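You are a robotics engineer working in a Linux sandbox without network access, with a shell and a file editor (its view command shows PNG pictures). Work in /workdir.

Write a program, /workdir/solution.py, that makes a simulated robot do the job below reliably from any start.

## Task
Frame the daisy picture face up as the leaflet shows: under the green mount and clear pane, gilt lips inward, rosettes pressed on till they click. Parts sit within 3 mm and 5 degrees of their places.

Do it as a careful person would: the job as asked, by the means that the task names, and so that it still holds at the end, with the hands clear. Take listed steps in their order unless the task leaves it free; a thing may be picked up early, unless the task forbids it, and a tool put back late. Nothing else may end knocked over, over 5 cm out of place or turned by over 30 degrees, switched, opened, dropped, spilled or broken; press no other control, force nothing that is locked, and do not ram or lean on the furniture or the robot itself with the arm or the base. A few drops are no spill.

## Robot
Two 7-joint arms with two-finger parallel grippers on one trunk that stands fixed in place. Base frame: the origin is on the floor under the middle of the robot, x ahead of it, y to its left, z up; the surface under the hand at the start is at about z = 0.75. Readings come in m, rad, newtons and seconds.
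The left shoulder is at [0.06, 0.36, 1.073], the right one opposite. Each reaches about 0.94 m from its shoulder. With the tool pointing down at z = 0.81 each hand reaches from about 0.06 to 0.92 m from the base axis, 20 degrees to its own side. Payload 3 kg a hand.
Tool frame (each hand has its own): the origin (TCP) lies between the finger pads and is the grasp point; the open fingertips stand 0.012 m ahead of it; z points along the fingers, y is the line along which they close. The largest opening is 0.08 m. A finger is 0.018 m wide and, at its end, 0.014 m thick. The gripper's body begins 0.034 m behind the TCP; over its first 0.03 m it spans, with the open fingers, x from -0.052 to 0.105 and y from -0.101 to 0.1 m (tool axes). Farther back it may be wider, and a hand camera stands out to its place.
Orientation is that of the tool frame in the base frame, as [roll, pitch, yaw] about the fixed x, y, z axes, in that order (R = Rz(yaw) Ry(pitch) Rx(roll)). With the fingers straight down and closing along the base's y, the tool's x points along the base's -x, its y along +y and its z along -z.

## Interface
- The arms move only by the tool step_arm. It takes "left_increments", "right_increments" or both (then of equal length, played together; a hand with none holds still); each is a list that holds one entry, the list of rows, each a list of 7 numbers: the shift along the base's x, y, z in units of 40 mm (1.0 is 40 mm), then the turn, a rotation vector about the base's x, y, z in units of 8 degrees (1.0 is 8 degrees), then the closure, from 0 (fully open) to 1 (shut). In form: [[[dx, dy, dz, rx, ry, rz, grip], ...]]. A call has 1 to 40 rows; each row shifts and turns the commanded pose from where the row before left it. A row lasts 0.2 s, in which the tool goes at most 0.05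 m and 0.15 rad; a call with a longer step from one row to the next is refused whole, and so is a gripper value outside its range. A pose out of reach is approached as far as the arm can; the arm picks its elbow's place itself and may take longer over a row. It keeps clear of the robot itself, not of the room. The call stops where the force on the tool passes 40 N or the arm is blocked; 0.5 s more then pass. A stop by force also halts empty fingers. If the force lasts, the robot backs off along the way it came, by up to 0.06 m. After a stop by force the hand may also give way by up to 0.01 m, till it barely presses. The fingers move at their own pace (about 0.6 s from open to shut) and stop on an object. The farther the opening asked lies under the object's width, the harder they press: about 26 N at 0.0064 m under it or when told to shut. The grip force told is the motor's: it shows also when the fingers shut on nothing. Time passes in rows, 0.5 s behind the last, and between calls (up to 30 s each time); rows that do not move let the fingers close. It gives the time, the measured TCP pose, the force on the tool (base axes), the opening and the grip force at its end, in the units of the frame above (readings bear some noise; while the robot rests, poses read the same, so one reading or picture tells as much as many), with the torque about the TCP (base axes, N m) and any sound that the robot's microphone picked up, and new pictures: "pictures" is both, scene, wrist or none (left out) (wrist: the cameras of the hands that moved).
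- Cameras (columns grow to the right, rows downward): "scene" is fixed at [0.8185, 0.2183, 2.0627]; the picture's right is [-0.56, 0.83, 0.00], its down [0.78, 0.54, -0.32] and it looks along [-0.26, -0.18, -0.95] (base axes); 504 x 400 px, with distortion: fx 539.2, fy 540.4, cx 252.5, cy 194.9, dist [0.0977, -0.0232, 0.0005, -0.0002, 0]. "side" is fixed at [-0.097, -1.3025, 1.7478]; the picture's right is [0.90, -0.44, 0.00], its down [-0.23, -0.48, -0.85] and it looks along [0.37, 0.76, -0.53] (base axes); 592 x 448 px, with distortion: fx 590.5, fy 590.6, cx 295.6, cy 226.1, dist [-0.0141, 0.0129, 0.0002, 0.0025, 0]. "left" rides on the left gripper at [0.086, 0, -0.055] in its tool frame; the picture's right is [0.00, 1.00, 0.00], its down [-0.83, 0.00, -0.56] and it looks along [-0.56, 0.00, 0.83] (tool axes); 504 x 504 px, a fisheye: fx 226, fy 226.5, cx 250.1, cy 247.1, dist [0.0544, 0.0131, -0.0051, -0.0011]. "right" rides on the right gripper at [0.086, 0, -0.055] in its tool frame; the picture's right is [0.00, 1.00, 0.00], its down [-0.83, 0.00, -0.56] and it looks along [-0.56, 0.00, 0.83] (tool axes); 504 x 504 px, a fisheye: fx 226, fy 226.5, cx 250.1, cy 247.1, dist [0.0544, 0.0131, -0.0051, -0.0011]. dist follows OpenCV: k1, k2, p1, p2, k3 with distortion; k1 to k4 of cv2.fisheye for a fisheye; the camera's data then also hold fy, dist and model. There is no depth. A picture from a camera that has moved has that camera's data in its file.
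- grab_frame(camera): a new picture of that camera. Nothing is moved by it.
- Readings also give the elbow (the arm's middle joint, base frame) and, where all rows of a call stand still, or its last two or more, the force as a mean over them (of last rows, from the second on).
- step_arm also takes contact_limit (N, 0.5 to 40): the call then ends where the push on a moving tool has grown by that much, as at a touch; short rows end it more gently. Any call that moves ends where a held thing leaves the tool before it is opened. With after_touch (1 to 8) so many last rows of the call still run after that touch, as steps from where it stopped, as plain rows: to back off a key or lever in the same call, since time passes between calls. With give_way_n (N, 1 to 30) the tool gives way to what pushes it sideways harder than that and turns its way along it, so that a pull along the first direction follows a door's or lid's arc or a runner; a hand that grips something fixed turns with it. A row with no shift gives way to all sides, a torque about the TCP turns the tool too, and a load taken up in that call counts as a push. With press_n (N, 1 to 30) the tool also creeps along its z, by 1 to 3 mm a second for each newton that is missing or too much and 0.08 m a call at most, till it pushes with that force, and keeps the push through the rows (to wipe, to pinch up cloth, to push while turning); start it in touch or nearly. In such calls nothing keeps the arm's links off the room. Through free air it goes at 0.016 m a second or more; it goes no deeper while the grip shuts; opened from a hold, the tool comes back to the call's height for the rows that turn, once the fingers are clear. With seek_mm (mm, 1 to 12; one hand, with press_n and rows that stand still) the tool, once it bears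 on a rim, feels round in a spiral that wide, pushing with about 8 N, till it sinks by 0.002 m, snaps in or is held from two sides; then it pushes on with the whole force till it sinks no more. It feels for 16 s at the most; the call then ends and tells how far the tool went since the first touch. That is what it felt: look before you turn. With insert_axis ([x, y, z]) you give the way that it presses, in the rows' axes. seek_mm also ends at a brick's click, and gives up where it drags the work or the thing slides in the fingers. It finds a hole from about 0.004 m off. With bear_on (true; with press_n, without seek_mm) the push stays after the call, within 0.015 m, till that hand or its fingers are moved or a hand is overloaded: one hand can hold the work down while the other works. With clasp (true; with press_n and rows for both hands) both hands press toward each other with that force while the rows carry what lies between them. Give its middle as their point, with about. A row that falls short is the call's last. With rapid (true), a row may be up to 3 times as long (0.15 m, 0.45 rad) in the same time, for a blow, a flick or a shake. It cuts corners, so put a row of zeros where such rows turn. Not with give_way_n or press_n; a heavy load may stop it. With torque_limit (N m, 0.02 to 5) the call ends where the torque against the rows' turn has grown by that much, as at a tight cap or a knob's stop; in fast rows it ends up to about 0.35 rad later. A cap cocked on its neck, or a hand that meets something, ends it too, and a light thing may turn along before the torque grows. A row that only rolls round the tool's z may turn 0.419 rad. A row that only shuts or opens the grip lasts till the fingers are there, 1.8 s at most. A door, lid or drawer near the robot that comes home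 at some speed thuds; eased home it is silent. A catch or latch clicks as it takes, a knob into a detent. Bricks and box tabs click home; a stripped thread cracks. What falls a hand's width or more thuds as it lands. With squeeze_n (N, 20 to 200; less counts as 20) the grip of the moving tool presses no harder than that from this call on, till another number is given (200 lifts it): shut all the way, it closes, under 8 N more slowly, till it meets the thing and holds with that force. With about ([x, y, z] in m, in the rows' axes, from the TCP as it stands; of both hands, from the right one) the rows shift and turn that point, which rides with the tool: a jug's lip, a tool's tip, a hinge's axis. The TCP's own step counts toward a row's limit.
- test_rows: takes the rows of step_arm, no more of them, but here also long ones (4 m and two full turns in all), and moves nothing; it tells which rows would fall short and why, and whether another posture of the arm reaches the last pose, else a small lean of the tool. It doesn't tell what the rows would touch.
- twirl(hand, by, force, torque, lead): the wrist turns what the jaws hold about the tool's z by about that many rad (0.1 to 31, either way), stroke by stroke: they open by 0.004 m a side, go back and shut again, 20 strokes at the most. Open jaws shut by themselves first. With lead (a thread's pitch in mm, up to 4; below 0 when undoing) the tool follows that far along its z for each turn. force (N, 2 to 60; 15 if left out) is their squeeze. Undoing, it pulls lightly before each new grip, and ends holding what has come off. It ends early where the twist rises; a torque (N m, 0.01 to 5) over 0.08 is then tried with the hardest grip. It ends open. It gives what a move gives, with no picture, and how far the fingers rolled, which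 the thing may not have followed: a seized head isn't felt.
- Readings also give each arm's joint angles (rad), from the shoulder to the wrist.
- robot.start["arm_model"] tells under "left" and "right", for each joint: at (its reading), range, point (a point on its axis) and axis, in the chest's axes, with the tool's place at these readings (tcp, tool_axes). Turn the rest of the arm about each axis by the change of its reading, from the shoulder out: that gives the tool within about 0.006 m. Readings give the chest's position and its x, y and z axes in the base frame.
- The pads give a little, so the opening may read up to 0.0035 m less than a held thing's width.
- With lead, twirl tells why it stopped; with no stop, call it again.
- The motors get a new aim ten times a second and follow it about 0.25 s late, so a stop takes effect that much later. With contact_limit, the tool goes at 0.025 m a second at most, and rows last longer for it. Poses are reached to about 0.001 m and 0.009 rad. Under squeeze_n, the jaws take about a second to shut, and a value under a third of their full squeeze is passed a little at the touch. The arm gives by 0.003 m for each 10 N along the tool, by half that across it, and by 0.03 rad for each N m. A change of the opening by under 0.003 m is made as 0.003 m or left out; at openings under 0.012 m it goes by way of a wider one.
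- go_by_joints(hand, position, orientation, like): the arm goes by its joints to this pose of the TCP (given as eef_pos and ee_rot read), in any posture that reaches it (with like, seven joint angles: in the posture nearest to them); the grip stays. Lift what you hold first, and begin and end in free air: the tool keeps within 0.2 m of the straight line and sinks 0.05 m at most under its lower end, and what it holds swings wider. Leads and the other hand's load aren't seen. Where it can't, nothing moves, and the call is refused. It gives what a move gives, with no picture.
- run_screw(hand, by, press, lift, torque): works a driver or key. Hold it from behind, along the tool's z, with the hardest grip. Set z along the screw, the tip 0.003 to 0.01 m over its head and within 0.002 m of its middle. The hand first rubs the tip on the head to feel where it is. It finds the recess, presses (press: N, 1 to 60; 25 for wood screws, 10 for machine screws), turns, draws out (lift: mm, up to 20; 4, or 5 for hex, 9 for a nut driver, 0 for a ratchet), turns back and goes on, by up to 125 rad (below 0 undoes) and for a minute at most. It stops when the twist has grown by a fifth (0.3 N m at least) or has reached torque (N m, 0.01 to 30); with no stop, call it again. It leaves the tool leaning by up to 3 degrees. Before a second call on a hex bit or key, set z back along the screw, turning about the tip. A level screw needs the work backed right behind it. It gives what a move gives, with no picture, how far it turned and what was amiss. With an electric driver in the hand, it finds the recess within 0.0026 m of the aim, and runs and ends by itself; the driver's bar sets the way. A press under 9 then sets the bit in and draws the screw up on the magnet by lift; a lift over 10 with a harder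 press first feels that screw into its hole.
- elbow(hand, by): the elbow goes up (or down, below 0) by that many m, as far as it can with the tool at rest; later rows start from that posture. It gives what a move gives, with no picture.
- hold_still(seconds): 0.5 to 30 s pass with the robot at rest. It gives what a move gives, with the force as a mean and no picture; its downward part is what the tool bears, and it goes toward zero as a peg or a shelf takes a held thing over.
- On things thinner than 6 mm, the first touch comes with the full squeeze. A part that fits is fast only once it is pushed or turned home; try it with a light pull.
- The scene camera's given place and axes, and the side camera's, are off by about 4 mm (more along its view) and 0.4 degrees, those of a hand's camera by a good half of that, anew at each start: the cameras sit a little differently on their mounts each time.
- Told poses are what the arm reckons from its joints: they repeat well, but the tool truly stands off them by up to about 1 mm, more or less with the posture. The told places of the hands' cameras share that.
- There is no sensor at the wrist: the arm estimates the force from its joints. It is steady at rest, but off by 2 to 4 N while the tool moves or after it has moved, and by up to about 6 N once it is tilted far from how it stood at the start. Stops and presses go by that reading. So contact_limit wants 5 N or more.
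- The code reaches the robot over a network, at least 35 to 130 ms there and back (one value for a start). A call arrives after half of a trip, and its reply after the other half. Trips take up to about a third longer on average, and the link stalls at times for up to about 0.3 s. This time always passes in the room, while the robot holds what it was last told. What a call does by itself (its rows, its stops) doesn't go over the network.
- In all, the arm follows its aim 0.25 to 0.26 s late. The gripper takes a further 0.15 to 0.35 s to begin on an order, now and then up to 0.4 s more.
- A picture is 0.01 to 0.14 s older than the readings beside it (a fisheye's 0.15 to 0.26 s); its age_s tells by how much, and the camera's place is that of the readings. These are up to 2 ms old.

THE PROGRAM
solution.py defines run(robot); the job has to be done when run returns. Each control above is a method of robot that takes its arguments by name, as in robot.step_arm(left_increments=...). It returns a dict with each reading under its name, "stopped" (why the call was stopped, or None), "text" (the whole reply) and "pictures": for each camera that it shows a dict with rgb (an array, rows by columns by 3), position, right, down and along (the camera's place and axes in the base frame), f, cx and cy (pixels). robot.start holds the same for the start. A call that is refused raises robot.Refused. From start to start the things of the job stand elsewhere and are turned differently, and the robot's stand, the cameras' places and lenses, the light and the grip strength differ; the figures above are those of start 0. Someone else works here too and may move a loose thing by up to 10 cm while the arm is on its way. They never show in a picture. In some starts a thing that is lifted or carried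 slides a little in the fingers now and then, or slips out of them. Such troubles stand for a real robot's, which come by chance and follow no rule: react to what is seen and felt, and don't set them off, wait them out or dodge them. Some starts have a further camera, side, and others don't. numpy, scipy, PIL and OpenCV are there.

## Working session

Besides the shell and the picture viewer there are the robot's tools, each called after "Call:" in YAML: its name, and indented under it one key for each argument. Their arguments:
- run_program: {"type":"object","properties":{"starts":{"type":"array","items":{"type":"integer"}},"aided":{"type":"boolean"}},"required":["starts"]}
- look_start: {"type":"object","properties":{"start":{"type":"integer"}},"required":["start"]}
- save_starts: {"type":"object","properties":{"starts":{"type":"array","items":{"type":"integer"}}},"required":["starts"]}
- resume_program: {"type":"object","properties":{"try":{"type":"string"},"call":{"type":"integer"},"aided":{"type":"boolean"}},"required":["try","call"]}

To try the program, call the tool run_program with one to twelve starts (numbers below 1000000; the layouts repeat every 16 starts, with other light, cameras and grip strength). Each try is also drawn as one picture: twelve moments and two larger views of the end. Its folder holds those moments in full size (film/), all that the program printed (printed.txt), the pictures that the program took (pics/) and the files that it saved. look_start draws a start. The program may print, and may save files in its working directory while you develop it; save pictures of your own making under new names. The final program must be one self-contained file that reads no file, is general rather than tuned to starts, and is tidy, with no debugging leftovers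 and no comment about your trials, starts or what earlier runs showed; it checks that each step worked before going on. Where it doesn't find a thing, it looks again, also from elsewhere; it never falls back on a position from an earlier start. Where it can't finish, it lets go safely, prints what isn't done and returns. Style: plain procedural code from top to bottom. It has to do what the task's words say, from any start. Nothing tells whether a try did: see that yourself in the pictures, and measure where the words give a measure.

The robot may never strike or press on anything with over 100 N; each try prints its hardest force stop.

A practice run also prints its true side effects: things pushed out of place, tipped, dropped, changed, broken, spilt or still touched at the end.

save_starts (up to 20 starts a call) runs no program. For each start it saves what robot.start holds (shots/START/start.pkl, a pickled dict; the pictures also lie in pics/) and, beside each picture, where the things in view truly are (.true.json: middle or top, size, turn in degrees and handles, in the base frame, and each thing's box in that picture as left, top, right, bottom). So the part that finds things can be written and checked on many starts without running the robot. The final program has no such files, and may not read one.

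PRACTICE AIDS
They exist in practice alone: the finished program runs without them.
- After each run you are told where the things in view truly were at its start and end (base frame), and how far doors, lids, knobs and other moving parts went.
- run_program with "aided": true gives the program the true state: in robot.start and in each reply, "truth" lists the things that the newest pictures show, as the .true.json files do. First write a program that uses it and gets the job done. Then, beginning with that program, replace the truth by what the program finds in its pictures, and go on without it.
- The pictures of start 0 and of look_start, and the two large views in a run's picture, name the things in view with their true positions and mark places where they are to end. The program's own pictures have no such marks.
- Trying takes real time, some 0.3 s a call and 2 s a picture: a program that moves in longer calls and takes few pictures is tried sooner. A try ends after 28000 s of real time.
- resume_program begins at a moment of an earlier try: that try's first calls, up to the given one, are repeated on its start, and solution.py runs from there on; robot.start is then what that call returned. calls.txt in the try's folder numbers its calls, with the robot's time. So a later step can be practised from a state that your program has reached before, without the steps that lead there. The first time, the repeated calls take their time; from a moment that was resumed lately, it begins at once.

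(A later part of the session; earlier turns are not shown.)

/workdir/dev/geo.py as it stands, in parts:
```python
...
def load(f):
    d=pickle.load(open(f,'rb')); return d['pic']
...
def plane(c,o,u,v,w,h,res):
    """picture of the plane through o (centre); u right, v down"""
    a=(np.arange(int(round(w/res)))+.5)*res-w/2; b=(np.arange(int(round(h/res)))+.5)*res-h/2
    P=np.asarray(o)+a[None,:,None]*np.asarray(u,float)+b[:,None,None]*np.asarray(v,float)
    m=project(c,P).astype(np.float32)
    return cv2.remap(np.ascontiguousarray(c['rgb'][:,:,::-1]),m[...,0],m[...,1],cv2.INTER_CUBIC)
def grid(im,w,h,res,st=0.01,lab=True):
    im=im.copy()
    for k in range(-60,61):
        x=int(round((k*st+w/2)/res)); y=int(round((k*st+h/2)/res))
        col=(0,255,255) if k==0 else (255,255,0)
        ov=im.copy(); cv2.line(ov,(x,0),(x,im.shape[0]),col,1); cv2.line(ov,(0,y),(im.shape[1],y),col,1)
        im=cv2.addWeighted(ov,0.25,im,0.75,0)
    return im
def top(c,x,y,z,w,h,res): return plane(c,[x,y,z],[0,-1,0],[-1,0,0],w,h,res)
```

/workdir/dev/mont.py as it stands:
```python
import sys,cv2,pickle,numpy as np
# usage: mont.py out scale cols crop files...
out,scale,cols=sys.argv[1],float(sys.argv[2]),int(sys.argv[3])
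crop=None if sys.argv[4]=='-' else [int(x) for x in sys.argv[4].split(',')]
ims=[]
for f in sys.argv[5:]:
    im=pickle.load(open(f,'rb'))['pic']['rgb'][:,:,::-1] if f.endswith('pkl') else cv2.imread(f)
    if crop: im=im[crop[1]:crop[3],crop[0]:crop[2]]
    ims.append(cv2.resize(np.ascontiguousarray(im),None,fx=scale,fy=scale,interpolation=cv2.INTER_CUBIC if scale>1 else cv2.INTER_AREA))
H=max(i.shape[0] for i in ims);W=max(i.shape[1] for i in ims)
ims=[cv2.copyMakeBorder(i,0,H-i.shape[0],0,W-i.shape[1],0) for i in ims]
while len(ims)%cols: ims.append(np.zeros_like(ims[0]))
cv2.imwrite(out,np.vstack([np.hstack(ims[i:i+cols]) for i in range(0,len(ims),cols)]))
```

Call:
run_program:
  starts: [0]

```text
start 0: the program ran to its end; ended at 71 s after 52 calls; force stops 1, the hardest at 40 N; side effects: none; picture: runs/003_start0/film.png
truly, at the start (base frame, m): frame back middle [0.625, -0.03, 0.775], turned -90.0 degrees; finished daisy picture middle [0.615, 0.169, 0.851], turned 90.0 degrees; window mount middle [0.615, 0.224, 0.851], turned -90.0 degrees; acrylic pane middle [0.615, 0.269, 0.851], turned 90.0 degrees; long frame rail middle [0.68, -0.265, 0.769], turned -90.0 degrees; long frame rail middle [0.518, -0.358, 0.769], turned 176.0 degrees; short frame rail middle [0.563, -0.221, 0.769], turned -100.0 degrees; short frame rail middle [0.515, -0.265, 0.769], turned -90.0 degrees; corner rosette middle [0.446, 0.095, 0.763], turned -108.0 degrees; corner rosette middle [0.447, -0.065, 0.764], turned 141.0 degrees; corner rosette middle [0.634, -0.236, 0.768], turned 4.0 degrees; corner rosette middle [0.467, -0.182, 0.768], turned 103.0 degrees; framing drawing board middle [0.715, -0.03, 0.773], turned -90.0 degrees; leaflet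 middle [0.872, -0.03, 0.895], turned -90.0 degrees
truly, at the end (base frame, m): frame back middle [0.625, -0.03, 0.775], turned -90.0 degrees; finished daisy picture middle [0.615, 0.17, 0.851], turned -45.0 degrees; window mount middle [0.615, 0.225, 0.851], turned -90.0 degrees; acrylic pane middle [0.615, 0.269, 0.851], turned 90.0 degrees; long frame rail middle [0.679, -0.265, 0.769], turned -90.0 degrees; long frame rail middle [0.518, -0.358, 0.769], turned 176.0 degrees; short frame rail middle [0.563, -0.221, 0.769], turned -100.0 degrees; short frame rail middle [0.515, -0.265, 0.769], turned -90.0 degrees; corner rosette middle [0.446, 0.095, 0.763], turned -108.0 degrees; corner rosette middle [0.447, -0.065, 0.764], turned 141.0 degrees; corner rosette middle [0.634, -0.236, 0.768], turned 4.0 degrees; corner rosette middle [0.467, -0.182, 0.768], turned 103.0 degrees; framing drawing board middle [0.715, -0.03, 0.773], turned -90.0 degrees; leaflet middle [0.872, -0.03, 0.895], turned -90.0 degrees
0.6 0.4 0.6] [-0.08 -0.6  -0.08] F [0.2, 2.5, -1.4] op 0.0802 q [-1.374, 1.265, 1.421, 2.531, -2.066, 1.059, 1.356]
right move [ 0.552  -0.265   0.8154] err [-0.2 -0.3 -0.9] [0.08 0.09 0.14] F [-0.9, 1.5, -2.3] op 0.0802 q [-1.323, 1.316, 1.29, 2.492, -2.19, 1.037, 1.391]
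right move [ 0.5518 -0.2653  0.8645] err [ 0.3 -0.8  0.6] [-0.06  0.11  0.08] F [0.0, 0.5, -2.7] op 0.0802 q [-1.377, 1.269, 1.421, 2.529, -2.051, 1.058, 1.34]
right move [ 0.7028 -0.236   0.8246] err [-0.1 -0.6 -0.5] [-0.09  0.01  0.11] F [-0.1, -0.8, -2.3] op 0.0802 q [-0.663, 1.421, 1.347, 1.44, -1.215, 1.569, 0.723]
right move [ 0.7028 -0.236   0.7746] err [-0.2 -0.1  1.6] [0.09 0.18 0.07] F [-1.1, -1.0, 3.3] op 0.0802 q [-0.634, 1.45, 1.264, 1.414, -1.218, 1.489, 0.703]
right move [ 0.7026 -0.2361  0.8262] err [ 0.7  1.4 -1.6] [ 0.11 -0.11 -0.33] F [2.5, 0.0, -1.0] op 0.0802 q [-0.649, 1.375, 1.3, 1.438, -1.155, 1.529, 0.714]
right move [ 0.5088 -0.065   0.8246] err [-0.9 -0.6  0.1] [-0.09 -0.27 -0.01] F [-1.1, 0.2, -1.7] op 0.0802 q [-0.656, 1.351, 1.368, 2.0, -1.197, 1.375, 1.246]
STOP stopped in row 2 (right hand): the force on the tool passed its limit at 40 N (the readings are from after the stop); the commanded pose is now the measured one
right move [ 0.5088 -0.065   0.7746] err [-0.3  1.   1.7] [-0.03  0.7   0.1 ] F [-0.4, -1.3, -0.1] op 0.0798 q [-0.62, 1.403, 1.285, 1.963, -1.248, 1.325, 1.232]
right move [ 0.5085 -0.064   0.8263] err [ 0.2 -0.9  0.3] [ 0.12 -0.11 -0.03] F [0.1, 0.1, -1.9] op 0.0802 q [-0.653, 1.351, 1.37, 1.99, -1.178, 1.382, 1.236]
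right move [ 0.44   -0.0354  0.8477] err [-0.4  0.9  0.2] [0.23 0.09 0.02] F [-0.4, 0.3, -2.2] op 0.0802 q [-0.888, 1.414, 1.381, 2.393, -1.567, 0.976, -0.091]
right move [ 0.44   -0.0354  0.7977] err [-0.3 -0.1 -0.8] [-0.4  -0.09  0.07] F [0.3, 0.3, -1.9] op 0.0802 q [-0.848, 1.45, 1.265, 2.354, -1.677, 0.929, -0.075]
right move [ 0.45 -0.25  0.95] err [0.1 0.  0.8] [ 0.21 -0.29 -0.21] F [-0.2, -0.6, -2.0] op 0.0802 q [-1.475, 1.155, 1.784, 2.574, -1.171, 1.326, 1.101]
right move [ 0.45 -0.4   1.  ] err [ 0.3 -0.4  0.1] [ 0.09 -0.   -0.03] F [0.2, 1.7, -2.0] op 0.0802 q [-1.857, 1.286, 1.93, 2.557, -1.119, 1.522, 0.738]
left move [0.6551 0.22   0.9609] err [-0.1 -0.2 -0.1] [ 0.2  -0.09 -0.07] F [-1.4, 0.2, -1.2] op 0.0802 q [0.164, 0.396, 0.066, 1.789, 0.012, 1.126, 0.22]
left move [0.522  0.22   0.9854] err [-0.7  0.5  0.3] [-0.08 -0.2   0.16] F [1.2, -0.4, 0.0] op 0.0802 q [0.061, -0.183, 0.166, 2.697, -0.665, 0.141, 0.873]
```

```bash
cd /workdir; R=runs/003_start0; head -12 $R/printed.txt | cut -c1-220; python3 dev/mont.py pics/a.png 1.3 3 0,0,504,400 $R/r1[0-5].pkl $R/s1[67].pkl $R/b8.pkl
```

```text
left move [0.45 0.42 1.05] err [-0.8 -0.5  0. ] [-0.09 -0.11 -0.09] F [0.5, -1.0, 0.3] op 0.0802 q [-0.024, -0.452, -0.122, 2.585, -0.061, 1.004, -0.105]
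right move [ 0.6797 -0.03    0.8438] err [-0.8  0.  -0.1] [-0.03 -0.02  0.04] F [1.1, -0.1, -1.0] op 0.0802 q [0.34, 1.07, 0.183, 0.951, 0.028, 1.522, 0.454]
right move [ 0.6797 -0.03    0.7938] err [ 0.3  0.3 -0.4] [-0.02 -0.08 -0.02] F [-0.3, 1.4, -1.7] op 0.0802 q [0.347, 1.161, 0.176, 0.915, 0.024, 1.468, 0.443]
right move [0.625  0.0247 0.7938] err [ 1.  -0.2  0.8] [-0.27  0.03  0.09] F [-0.5, 0.1, -0.6] op 0.0802 q [0.534, 0.967, 0.209, 1.292, -0.541, 1.244, -0.625]
right move [ 0.625  -0.0847  0.7938] err [ 0.9 -0.   0.9] [-0.02 -0.19 -2.6 ] F [0.0, 1.1, -0.8] op 0.0802 q [-0.843, 1.728, 1.395, 1.902, -1.573, 1.066, -3.648]
right move [ 0.6238 -0.12    0.7846] err [ 0.7 36.2  9.2] [  7.95   7.08 -92.29] F [-0.6, 0.6, -0.6] op 0.0802 q [-0.841, 1.717, 1.389, 1.906, -1.576, 1.063, -3.639]
right move [ 0.6238 -0.03    0.7846] err [ -0.  -52.9   9.4] [  7.91   7.1  -91.78] F [0.0, 0.7, -0.7] op 0.0802 q [-0.838, 1.717, 1.391, 1.904, -1.573, 1.065, -3.648]
right move [ 0.7501 -0.12    0.7909] err [-126.3   37.1    3.2] [ 11.92  10.98 -91.45] F [0.0, 0.6, -0.7] op 0.0802 q [-0.838, 1.717, 1.391, 1.904, -1.573, 1.065, -3.648]
right move [ 0.625  -0.0512  0.7846] err [-1.4 -0.4  0.2] [ 0.5   0.37 -0.11] F [0.3, 0.3, -1.9] op 0.0802 q [-0.354, 1.391, 1.272, 1.606, -1.478, 1.51, -0.358]
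right move [ 0.577  -0.12    0.8054] err [0.6 0.1 0.2] [-0.08  0.21 -0.25] F [-1.3, 2.3, -1.2] op 0.0802 q [-0.855, 1.346, 1.288, 2.262, -2.131, 1.166, 1.593]
right move [ 0.577  -0.06    0.8054] err [-0.4  0.1  0. ] [ 0.02 -0.02  0.33] F [-0.6, 0.9, -0.9] op 0.0802 q [-0.693, 1.386, 1.302, 2.169, -2.121, 1.227, 1.632]
right move [ 0.55 -0.2   0.95] err [ 0.3 -0.1  0. ] [-0.03 -0.23 -0.21] F [-0.4, -0.6, -0.7] op 0.0802 q [-1.091, 1.318, 1.677, 2.208, -1.309, 1.503, 1.126]
```

View /workdir/pics/a.png

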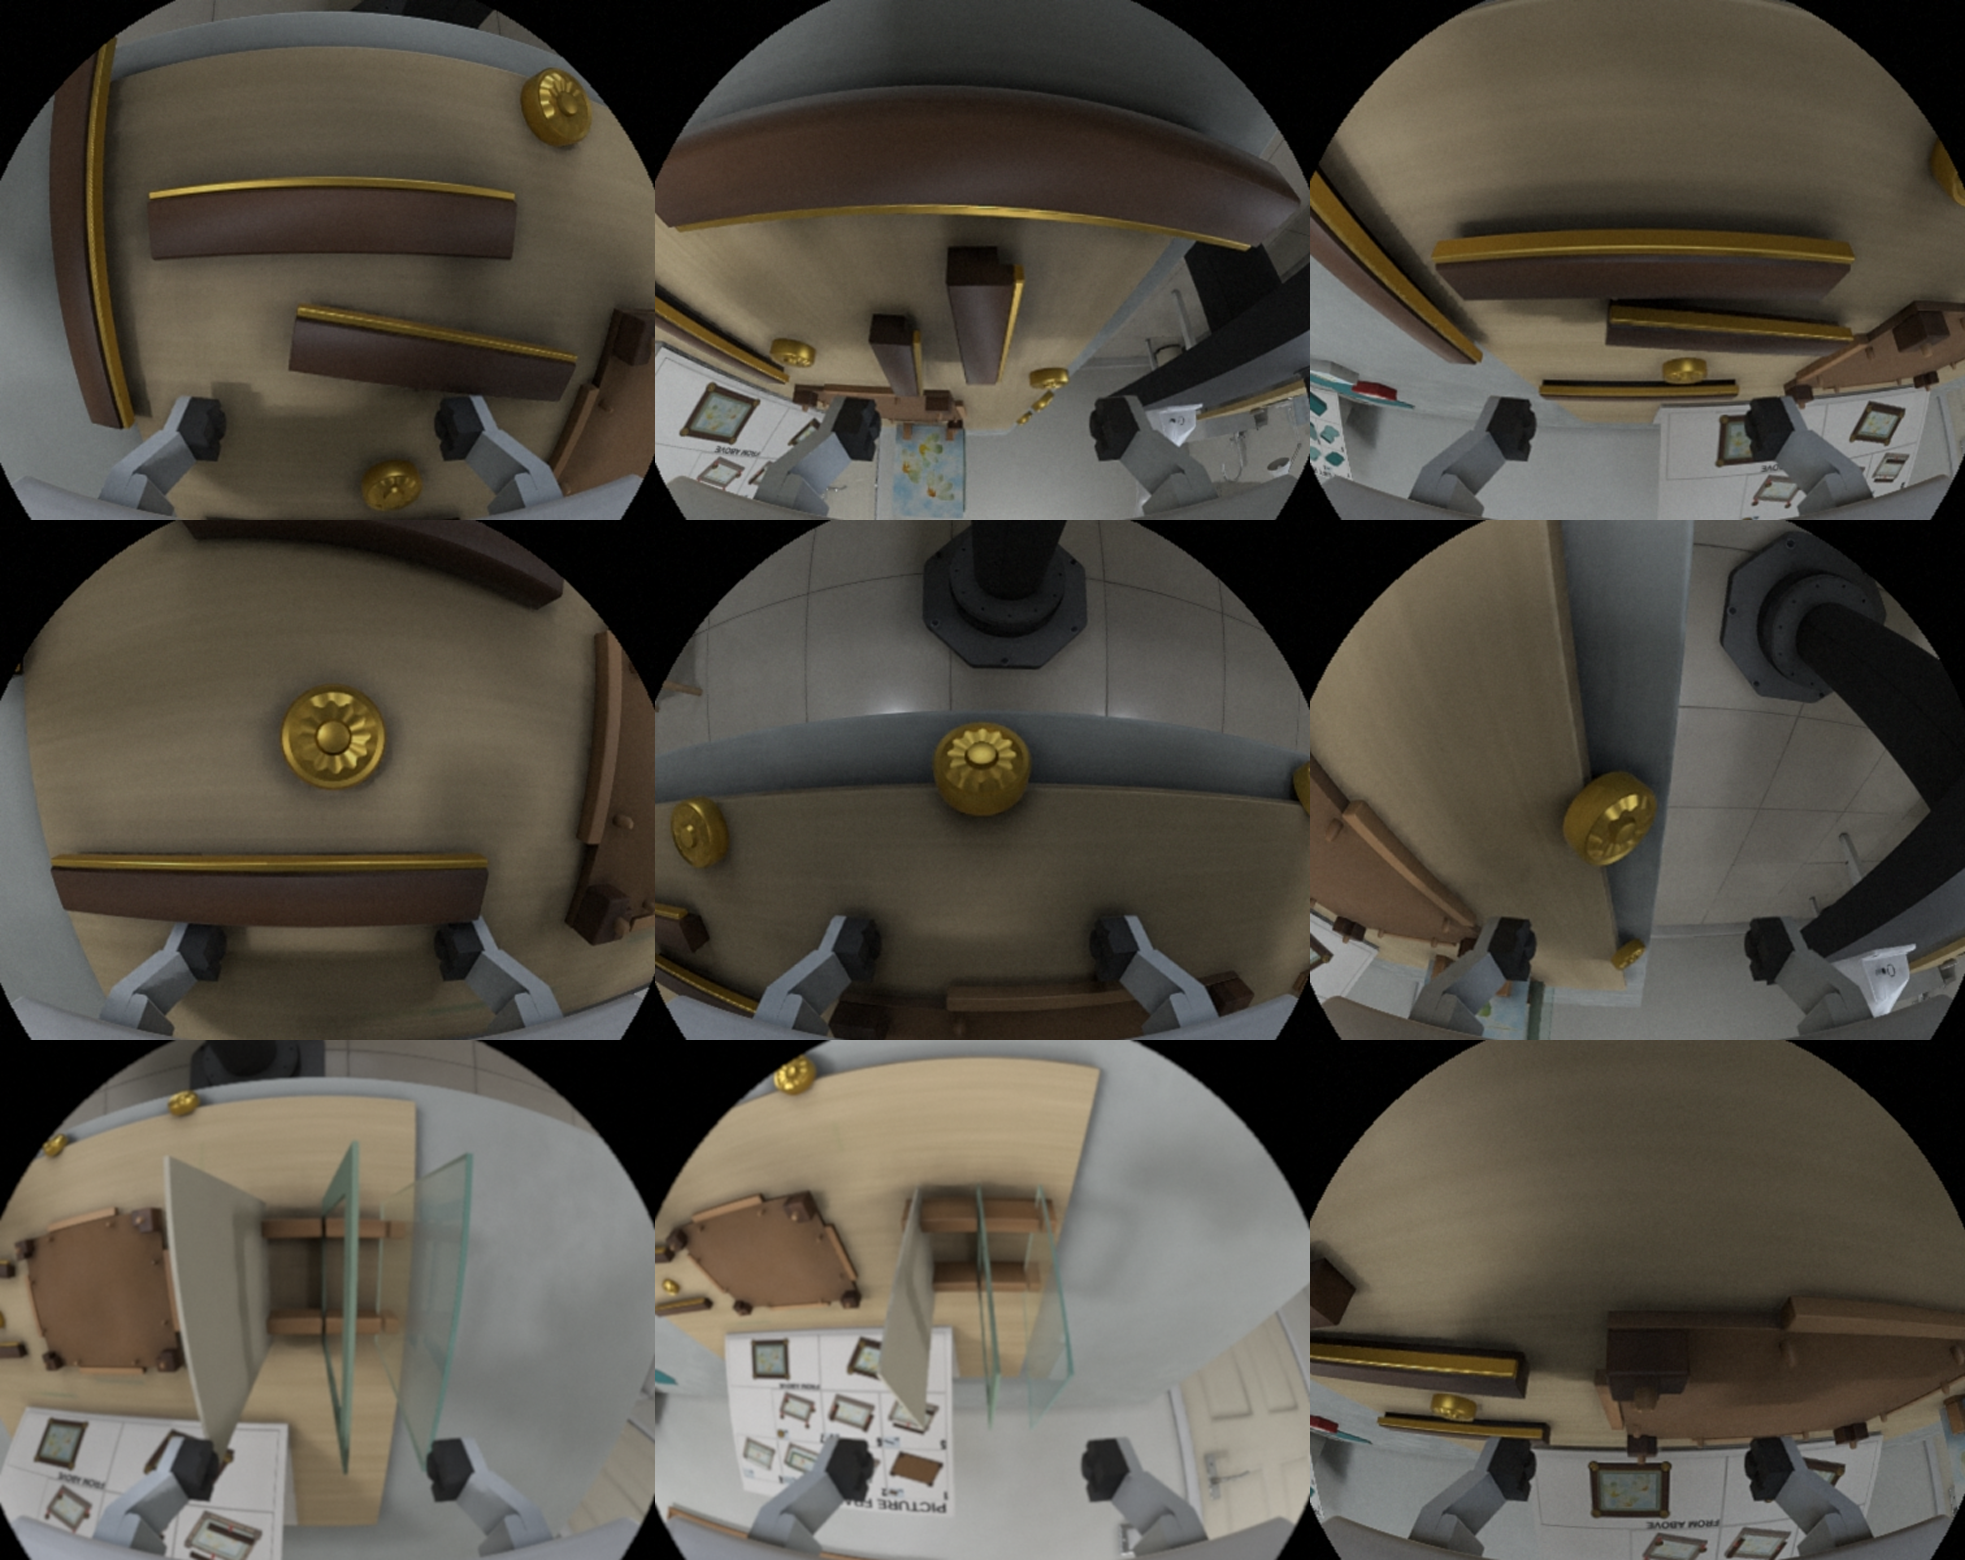

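```bash
cd /workdir; cat > dev/t1.py <<'E'
import sys; sys.path.insert(0,'dev')
from geo import *
R='runs/003_start0/'
def G(im,g=1.8): return np.clip(im.astype(float)*g,0,255).astype(np.uint8)
c=load(R+'b1.pkl')
a=grid(G(top(c,0.625,-0.03,0.768,0.24,0.2,0.00025)),0.24,0.2,0.00025)
b=grid(G(top(c,0.625,-0.03,0.782,0.24,0.2,0.00025)),0.24,0.2,0.00025)
cv2.imwrite('pics/a.png',np.hstack([a,b]))
E
python3 dev/t1.py
```

```text
(no output)
```

View /workdir/pics/a.png

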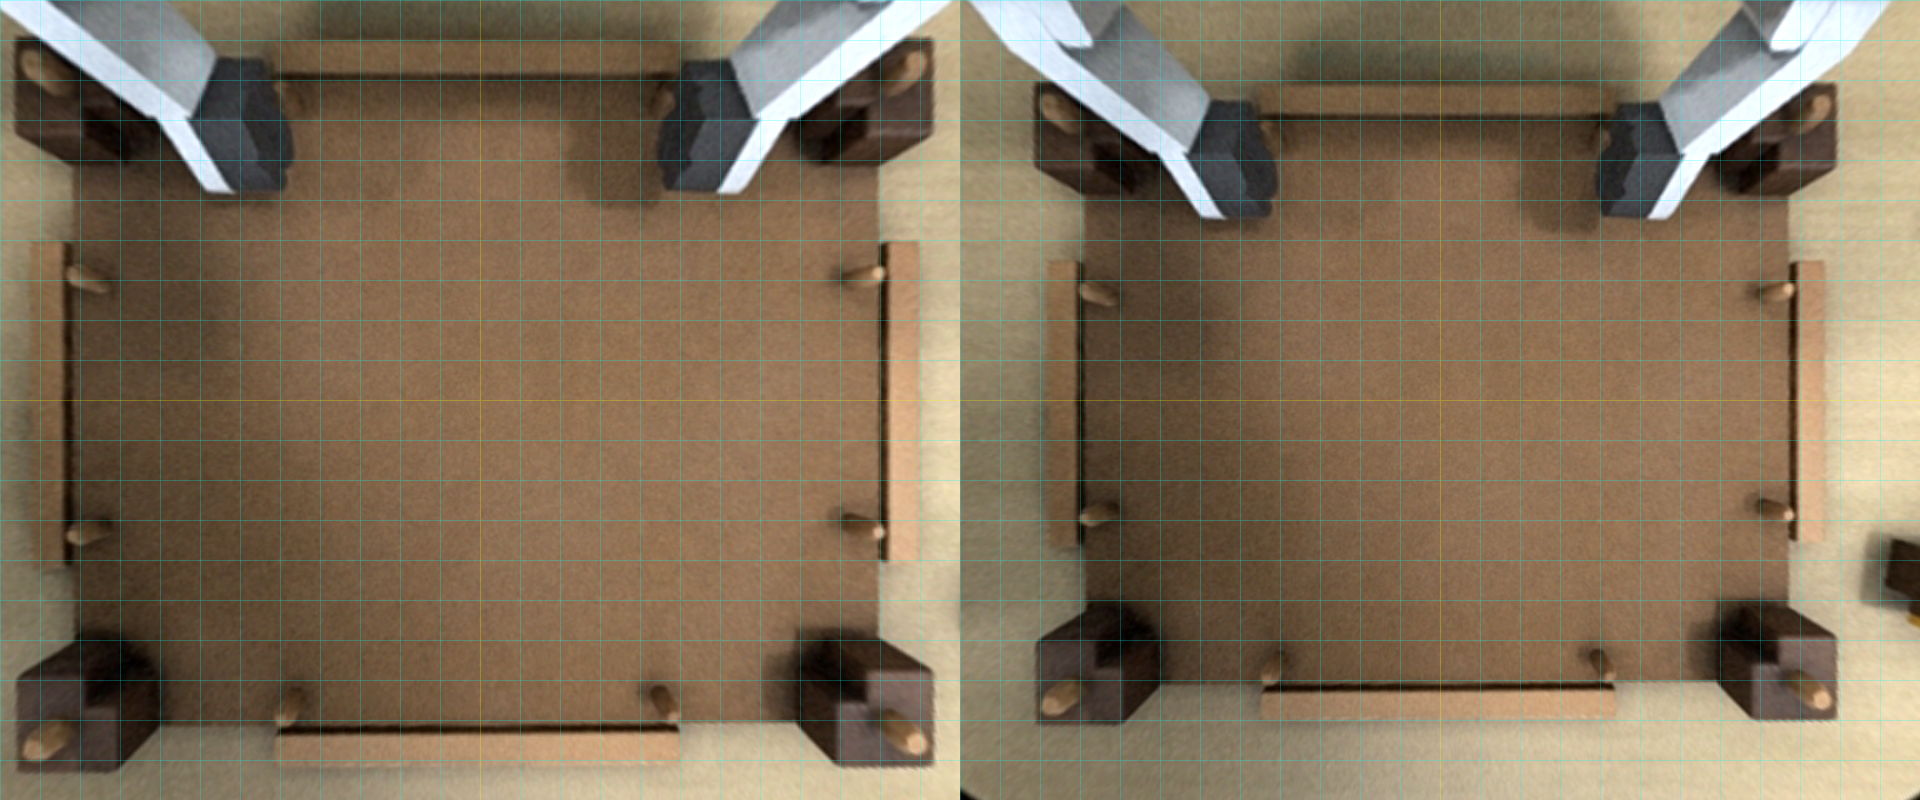

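```bash
cd /workdir; cat > dev/t1.py <<'E'
import sys; sys.path.insert(0,'dev')
from geo import *
R='runs/003_start0/'
def G(im,g=2.5): return np.clip(im.astype(float)*g,0,255).astype(np.uint8)
w=0.04;res=0.0001
o=[]
c=load('runs/002_start0/leaf3.pkl'); print(c['position'])
o.append(grid(G(top(c,0.625+.07,-0.03-.09,0.782,w,w,res),2),w,w,res,0.005))
c=load(R+'b7.pkl'); print(c['position'])
o.append(grid(G(top(c,0.625-.07,-0.03-.09,0.782,w,w,res),2),w,w,res,0.005))
c=load(R+'b8.pkl'); print(c['position'])
o.append(grid(G(plane(c,[0.625-.071,-0.03-.09,0.778],[0,-1,0],[0,0,-1],w,w,res),3),w,w,res,0.005))
o.append(grid(G(plane(c,[0.625-.073,-0.03-.045,0.778],[0,-1,0],[0,0,-1],w,w,res),3),w,w,res,0.005))
c=load(R+'r11.pkl'); print(c['position'])
o.append(grid(G(plane(c,[0.515,-0.265-0.0575,0.772],[1,0,0],[0,0,-1],w,w,res),4),w,w,res,0.005))
c=load(R+'r10.pkl'); print(c['position'])
o.append(grid(G(top(c,0.515,-0.265,0.775,w,w,res),2),w,w,res,0.005))
c=load(R+'r12.pkl'); print(c['position'])
o.append(grid(G(plane(c,[0.515-.011,-0.265-0.05,0.772],[0,-1,0],[0,0,-1],w,w,res),3),w,w,res,0.005))
c=load(R+'r13.pkl'); print(c['position'])
o.append(grid(G(top(c,0.634,-0.236,0.772,w,w,res),1.5),w,w,res,0.005))
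cv2.imwrite('pics/a.png',np.vstack([np.hstack(o[:4]),np.hstack(o[4:])]))
E
python3 dev/t1.py
```

```text
[ 0.6488 -0.121   0.8789]
[ 0.6246 -0.1214  0.8594]
[ 0.4767 -0.1204  0.8106]
[ 0.5153 -0.3908  0.8196]
[ 0.5162 -0.267   0.861 ]
[ 0.4508 -0.2665  0.8195]
[ 0.6349 -0.237   0.8512]
```

View /workdir/pics/a.png

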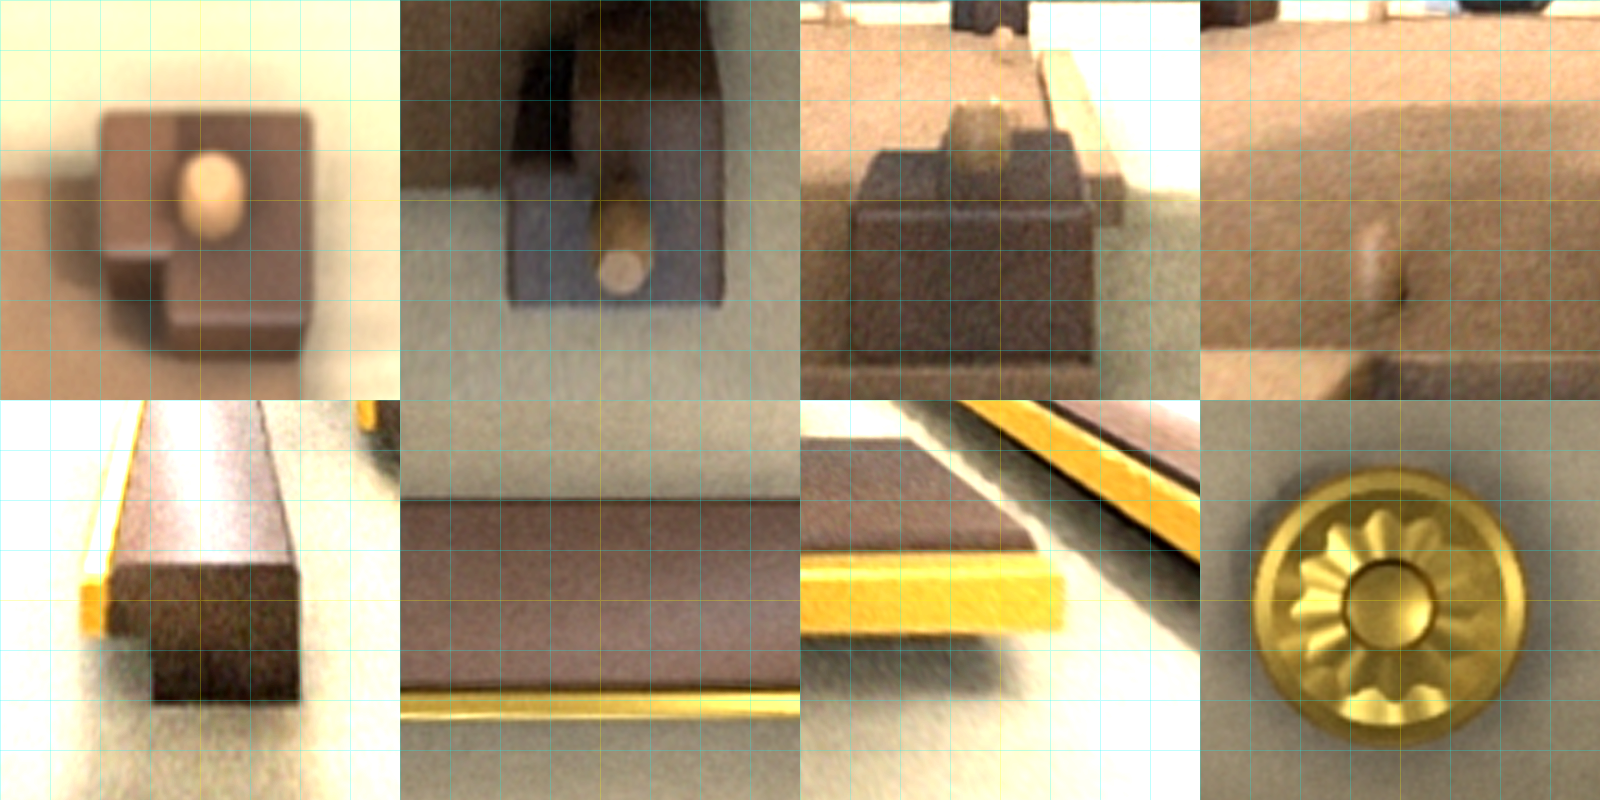

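```bash
cd /workdir; cat > dev/lib1.py <<'E'
import numpy as np, cv2, pickle, json
from scipy.spatial.transform import Rotation as Rot

S = {}
SH = {'left': np.array([0.06, 0.36]), 'right': np.array([0.06, -0.36])}
DOWN = np.diag([-1., 1, -1])
CAM = np.array([0.086, 0, -0.055])
A = np.array
def rot(a): return Rot.from_euler('ZYX', a, degrees=True).as_matrix() @ DOWN
def pose(h):
    r = S['r']
    return np.array(r[h+'_eef_pos']), Rot.from_euler('xyz', r[h+'_ee_rot']).as_matrix()
def sync(h):
    p, R = pose(h)
    a = Rot.from_matrix(R @ DOWN).as_euler('ZYX', degrees=True)
    az = np.degrees(np.arctan2(*(p[:2]-SH[h])[::-1])); q7 = np.degrees(S['r'][h+'_joint angles'][6])
    g = az + (q7 if h == 'left' else -q7)
    a[0] += 360*round((g-a[0])/360)
    S['cmd'][h] = (p, a)
def begin(robot):
    S['robot'] = robot; S['r'] = robot.start; S['cmd'] = {}
    S['grip'] = {h: (0.0 if robot.start[h+'_opening'] > 0.078 else 1.0 if robot.start[h+'_grasp_force'] > 5 else 1-robot.start[h+'_opening']/0.08) for h in ('left', 'right')}
    for h in SH: sync(h)
def rows_for(h, way, step, turn):
    p0, a0 = S['cmd'][h]; rows = []; g = S['grip'][h]
    for w in way:
        p, a = A(w[0], float), A(w[1], float); g1 = w[2] if len(w) > 2 else g
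        n = int(max(1, np.ceil(np.linalg.norm(p-p0)/step-1e-6), np.ceil(np.linalg.norm(a-a0)/turn-1e-6)))
        for i in range(n):
            dR = rot(a0+(a-a0)*(i+1)/n) @ rot(a0+(a-a0)*i/n).T
            rows.append([*((p-p0)/n/0.04), *(Rot.from_matrix(dR).as_rotvec(degrees=True)/8), g+(g1-g)*(i+1)/n])
        p0, a0, g = p, a, g1
    return [[float(x) for x in q] for q in rows], (p0, a0), g
def path(h, way, step=0.04, turn=7.5, quiet=False, **kw):
    rows, end, g = rows_for(h, way, step, turn)
    S['cmd'][h] = end; S['grip'][h] = g
    for i in range(0, len(rows), 40):
        r = S['robot'].step_arm(**{h+'_increments': [rows[i:i+40]]}, **kw)
        S['r'] = r
        extra = [l for l in r['text'].split('\n') if not any(l.startswith(k) for k in ('clock', 'left_', 'right_', 'chest', 'left joints', 'right joints'))]
        if extra: print('   TEXT', extra)
        if r['stopped']: break
    p1, R1 = pose(h)
    if not quiet:
        print(h[0], np.round(end[0], 4), np.round(end[1], 1), 'err', np.round((p1-end[0])*1000, 1), np.round(Rot.from_matrix(R1@rot(end[1]).T).as_rotvec(degrees=True), 2), 'F', r[h+'_contact_force'], 'op', r[h+'_opening'], r[h+'_grasp_force'])
    if r['stopped'] or 'press_n' in kw: sync(h)
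    return r
def move(h, p=None, a=None, **kw):
    p0, a0 = S['cmd'][h]
    return path(h, [(p0 if p is None else p, a0 if a is None else a)], **kw)
def shift(h, d, **kw): return move(h, S['cmd'][h][0]+d, **kw)
def opening(h, w, **kw):
    S['grip'][h] = float(np.clip(1-w/0.08, 0, 1)); return move(h, **kw)
def snap(cam, name):
    r = S['robot'].grab_frame(camera=cam)
    p = r['pictures'][cam]
    d = dict(pic=p, reading={k: v for k, v in S['r'].items() if k not in ('pictures',)}, truth=r.get('truth'))
    pickle.dump(d, open(f'{name}.pkl', 'wb'))
    return r
def tr(r, name):
    print('   TRUTH', [(t['name'][:12], t['centre'], t['yaw'], t['tilt'], t['foot_top_z']) for t in r.get('truth') or [] if name in t['name']])
E
cat > dev/e3.py <<'E'
def lay(B, ytop, k, name):
    h = 'left'
    L = 0.168; inset = 0.012; s = L - inset
    opening(h, 0.03, quiet=True)
    g = A([B[0]-0.01, ytop, 0.935-inset])
    path(h, [(g+[0, 0, 0.06], [0, 0, 0])]); move(h, g, step=0.02)
    opening(h, 0)
    shift(h, [0, 0, 0.05], step=0.01)
    al = 42.
    floor = 0.768 + 0.002*k
    def tcp(y, z, al): return A([B[0], B[1]+y+s*np.cos(np.radians(al)), z+s*np.sin(np.radians(al))]), [0, 0, -(90-al)]
    path(h, [tcp(0.05, 0.83, 90), tcp(-0.06, 0.80, al)], step=0.03, turn=5)
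    path(h, [tcp(-0.072, floor+0.003, al)], step=0.01)
    tr(snap('right', f'{name}0'), name); snap('left', f'{name}0l')
    path(h, [tcp(-0.083, floor+0.003, al)], step=0.003)
    path(h, [tcp(-0.083, floor+0.0012, al)], step=0.003)
    tr(snap('right', f'{name}1'), name)
    opening(h, 0.012)
    tr(snap('right', f'{name}2'), name)
    # contact point on lower pad: tool y=+w/2, tool z=zc
    piv = A([B[0], B[1]-0.0845, floor])
    def at(al, th, w, zc):
        e = piv + L*A([0, np.cos(np.radians(al)), np.sin(np.radians(al))])
        a = [0, 0, -th]
        return e - rot(a) @ A([0, w/2, zc]), a, 1-w/0.08
    path(h, [at(39, 46, 0.024, -0.004)], step=0.004)
    tr(snap('right', f'{name}3'), name)
    path(h, [at(al_, 46-(39-al_)*0.3, min(0.08, 0.024+(39-al_)*0.004), -0.004+(39-al_)*0.0003) for al_ in np.arange(37, 20, -2.)], step=0.02)
    tr(snap('right', f'{name}4'), name)
    path(h, [at(al_, 46-(39-al_)*0.3, min(0.08, 0.024+(39-al_)*0.004), -0.004+(39-al_)*0.0003) for al_ in np.arange(19, 5, -2.)], step=0.02)
    tr(snap('right', f'{name}5'), name); snap('left', f'{name}5l')
    shift(h, [0, 0.012, 0], step=0.001)
    tr(snap('right', f'{name}6'), name)
    shift(h, [0, -0.01, 0.06]); 
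    move(h, [B[0], B[1]+0.09, 1.0], [0, 0, 0])
    tr(snap('right', f'{name}7'), name)

def run(robot):
    begin(robot)
    B = A([0.625, -0.03, 0.768])
    move('right', [0.625, -0.15, 0.9], [90, 0, 0])
    move('right', [0.625, -0.13, 0.85], [90, 0, 0])
    print(robot.test_rows(right_increments=[[[2, 0, 0, 0, 0, 0, 0], [5, 0, 0, 0, 0, 0, 0]]]))
    lay(B, 0.167, 0, 'daisy')
E
cat dev/lib1.py dev/e3.py > solution.py
```

```text
(no output)
```

Call:
run_program:
  starts: [0]
  aided: true

```text
start 0: the program ran to its end; ended at 32 s after 29 calls; force stops 0; side effects: none; picture: runs/004_start0/film.png
truly, at the start (base frame, m): frame back middle [0.625, -0.03, 0.775], turned -90.0 degrees; finished daisy picture middle [0.615, 0.169, 0.851], turned 90.0 degrees; window mount middle [0.615, 0.224, 0.851], turned -90.0 degrees; acrylic pane middle [0.615, 0.269, 0.851], turned 90.0 degrees; long frame rail middle [0.68, -0.265, 0.769], turned -90.0 degrees; long frame rail middle [0.518, -0.358, 0.769], turned 176.0 degrees; short frame rail middle [0.563, -0.221, 0.769], turned -100.0 degrees; short frame rail middle [0.515, -0.265, 0.769], turned -90.0 degrees; corner rosette middle [0.446, 0.095, 0.763], turned -108.0 degrees; corner rosette middle [0.447, -0.065, 0.764], turned 141.0 degrees; corner rosette middle [0.634, -0.236, 0.768], turned 4.0 degrees; corner rosette middle [0.467, -0.182, 0.768], turned 103.0 degrees; framing drawing board middle [0.715, -0.03, 0.773], turned -90.0 degrees; leaflet middle [0.872, -0.03, 0.895], turned -90.0 degrees
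truly, at the end (base frame, m): frame back middle [0.625, -0.03, 0.775], turned -90.0 degrees; finished daisy picture middle [0.626, -0.031, 0.769], turned -90.0 degrees; window mount middle [0.615, 0.224, 0.851], turned -90.0 degrees; acrylic pane middle [0.615, 0.269, 0.851], turned 90.0 degrees; long frame rail middle [0.68, -0.265, 0.769], turned -90.0 degrees; long frame rail middle [0.518, -0.358, 0.769], turned 176.0 degrees; short frame rail middle [0.563, -0.221, 0.769], turned -100.0 degrees; short frame rail middle [0.515, -0.265, 0.769], turned -90.0 degrees; corner rosette middle [0.446, 0.095, 0.763], turned -108.0 degrees; corner rosette middle [0.447, -0.065, 0.764], turned 141.0 degrees; corner rosette middle [0.634, -0.236, 0.768], turned 4.0 degrees; corner rosette middle [0.467, -0.182, 0.768], turned 103.0 degrees; framing drawing board middle [0.715, -0.03, 0.773], turned -90.0 degrees; leaflet middle [0.872, -0.03, 0.895], turned -90.0 degrees
95]}, {'name': 'leaflet', 'centre': [0.872, -0.03, 0.895], 'size': [0.42, 0.193, 0.265], 'yaw': -90.0, 'tilt': 0, 'foot_top_z': [0.762, 1.028]}], 'pictures': {}}
l [0.615 0.167 0.983] [0. 0. 0.] err [ 0.1 -0.8  0.3] [0.09 0.11 0.03] F [-0.2, 1.5, -0.4] op 0.0296 0.1
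l [0.615 0.167 0.923] [0. 0. 0.] err [-0.1 -0.4 -0.1] [ 0.09  0.11 -0.09] F [-0.5, 0.4, 0.8] op 0.0296 0.1
l [0.615 0.167 0.923] [0. 0. 0.] err [ 0.   0.  -0.1] [ 0.32  0.11 -0.09] F [-0.5, 1.4, 0.5] op 0.0019 25.8
l [0.615 0.167 0.973] [0. 0. 0.] err [-0.1 -0.6  0.2] [ 0.09  0.11 -0.02] F [-1.6, 1.1, -1.3] op 0.0019 26.0
l [0.625  0.0259 0.9044] [  0.   0. -48.] err [-0.4  2.1 -0.5] [-0.1  -0.23  0.09] F [-0.2, -0.6, -0.5] op 0.0019 26.4
l [0.625  0.0139 0.8754] [  0.   0. -48.] err [-0.1  2.4 -0.8] [ 0.01 -0.17  0.09] F [0.1, 1.5, -0.6] op 0.0019 26.1
   TRUTH [('finished dai', [0.626, -0.037, 0.827], -90.0, 42, [0.769, 0.884])]
l [0.625  0.0029 0.8754] [  0.   0. -48.] err [-0.6  2.2 -1. ] [ 0.01 -0.29  0.09] F [0.3, 2.1, 1.2] op 0.0019 26.0
l [0.625  0.0029 0.8736] [  0.   0. -48.] err [-0.4  2.4 -0.5] [-0.11 -0.17 -0.02] F [-0.6, 2.0, 1.1] op 0.0019 25.9
   TRUTH [('finished dai', [0.625, -0.048, 0.825], -90.0, 42, [0.768, 0.882])]
l [0.625  0.0029 0.8736] [  0.   0. -48.] err [ 0.   1.8 -0.8] [-0.11 -0.17 -0.02] F [-1.2, 2.2, -0.9] op 0.0122 0.2
   TRUTH [('finished dai', [0.626, -0.047, 0.823], -90.0, 40, [0.768, 0.878])]
l [0.625  0.0048 0.8796] [  0.   0. -46.] err [-0.2  3.  -0.9] [-0.1  -0.17  0.21] F [1.3, 0.4, 0.1] op 0.0239 0.1
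   TRUTH [('finished dai', [0.625, -0.046, 0.822], -90.0, 39, [0.768, 0.876])]
l [0.625  0.0129 0.8553] [  0.    0.  -40.6] err [-0.5  1.9 -0.9] [-0.11 -0.    0.09] F [-0.4, 1.2, 0.6] op 0.0802 0.1
   TRUTH [('finished dai', [0.626, -0.036, 0.799], -90.0, 20, [0.768, 0.829])]
l [0.625  0.0234 0.8167] [  0.    0.  -36.4] err [-0.2  2.1 -1.2] [-0.19 -0.29 -0.02] F [-0.4, 1.6, 0.8] op 0.0802 0.1
   TRUTH [('finished dai', [0.626, -0.031, 0.778], -90.0, 6, [0.768, 0.787])]
l [0.625  0.0354 0.8167] [  0.    0.  -36.4] err [ 0.1  1.9 -1.1] [-0.19 -0.23 -0.02] F [-0.5, 0.3, 0.1] op 0.0802 0.1
   TRUTH [('finished dai', [0.626, -0.031, 0.769], -90.0, 0, [0.768, 0.77])]
l [0.625  0.0254 0.8767] [  0.    0.  -36.4] err [-0.5  2.5 -1.2] [-0.02 -0.17 -0.02] F [-0.1, 0.7, -0.1] op 0.0802 0.1
l [0.625 0.06  1.   ] [0. 0. 0.] err [0.6 2.3 0.1] [ 0.02 -0.52  0.09] F [-0.2, 0.2, 2.1] op 0.0802 0.0
   TRUTH [('finished dai', [0.626, -0.031, 0.769], -90.0, 0, [0.768, 0.77])]
```

```bash
cd /workdir; R=runs/004_start0; head -3 $R/printed.txt | cut -c1-900; python3 dev/mont.py pics/a.png 1 4 0,0,504,420 $R/daisy[0245].pkl $R/daisy[67].pkl $R/daisy?l.pkl
```

```text
r [ 0.625 -0.15   0.9  ] [90.  0.  0.] err [-0.3  0.4  0.8] [-0.    0.03  0.22] F [-1.6, 1.5, -0.7] op 0.0802 0.1
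r [ 0.625 -0.13   0.85 ] [90.  0.  0.] err [0.1 0.8 0. ] [-0.   -0.09 -0.13] F [0.4, 0.1, -0.4] op 0.0802 0.1
{'stopped': None, 'text': 'right hand would fall short: row 2 (row 2: the arm is stretched; short by 0.071 m and 0.0 rad; no clear posture reaches the last pose from here)', 'right hand would fall short': 'row 2 (row 2: the arm is stretched; short by 0.071 m and 0.0 rad; no clear posture reaches the last pose from here)', 'truth': [{'name': 'frame back', 'centre': [0.625, -0.03, 0.775], 'size': [0.2, 0.16, 0.026], 'yaw': -90.0, 'tilt': 0, 'foot_top_z': [0.762, 0.788]}, {'name': 'finished daisy picture', 'centre': [0.615, 0.169, 0.851], 'size': [0.168, 0.128, 0.002], 'yaw': 90.0, 'tilt': 91, 'foot_top_z': [0.767, 0.935]}, {'name': 'window mount', 'centre': [0.615, 0.224, 0.851], 'size': [0.168, 0.128, 0.002], 'yaw': -90.0, 'tilt': 87, 'foot_top_z': [0.767, 0.935]}, {'name': 'acrylic pane', 'centre': [0.615, 0.269, 0.851], 'size': [0.168, 0.128, 0.002], 'yaw': 90.0, 'tilt': 91, 'foot_top_z
```

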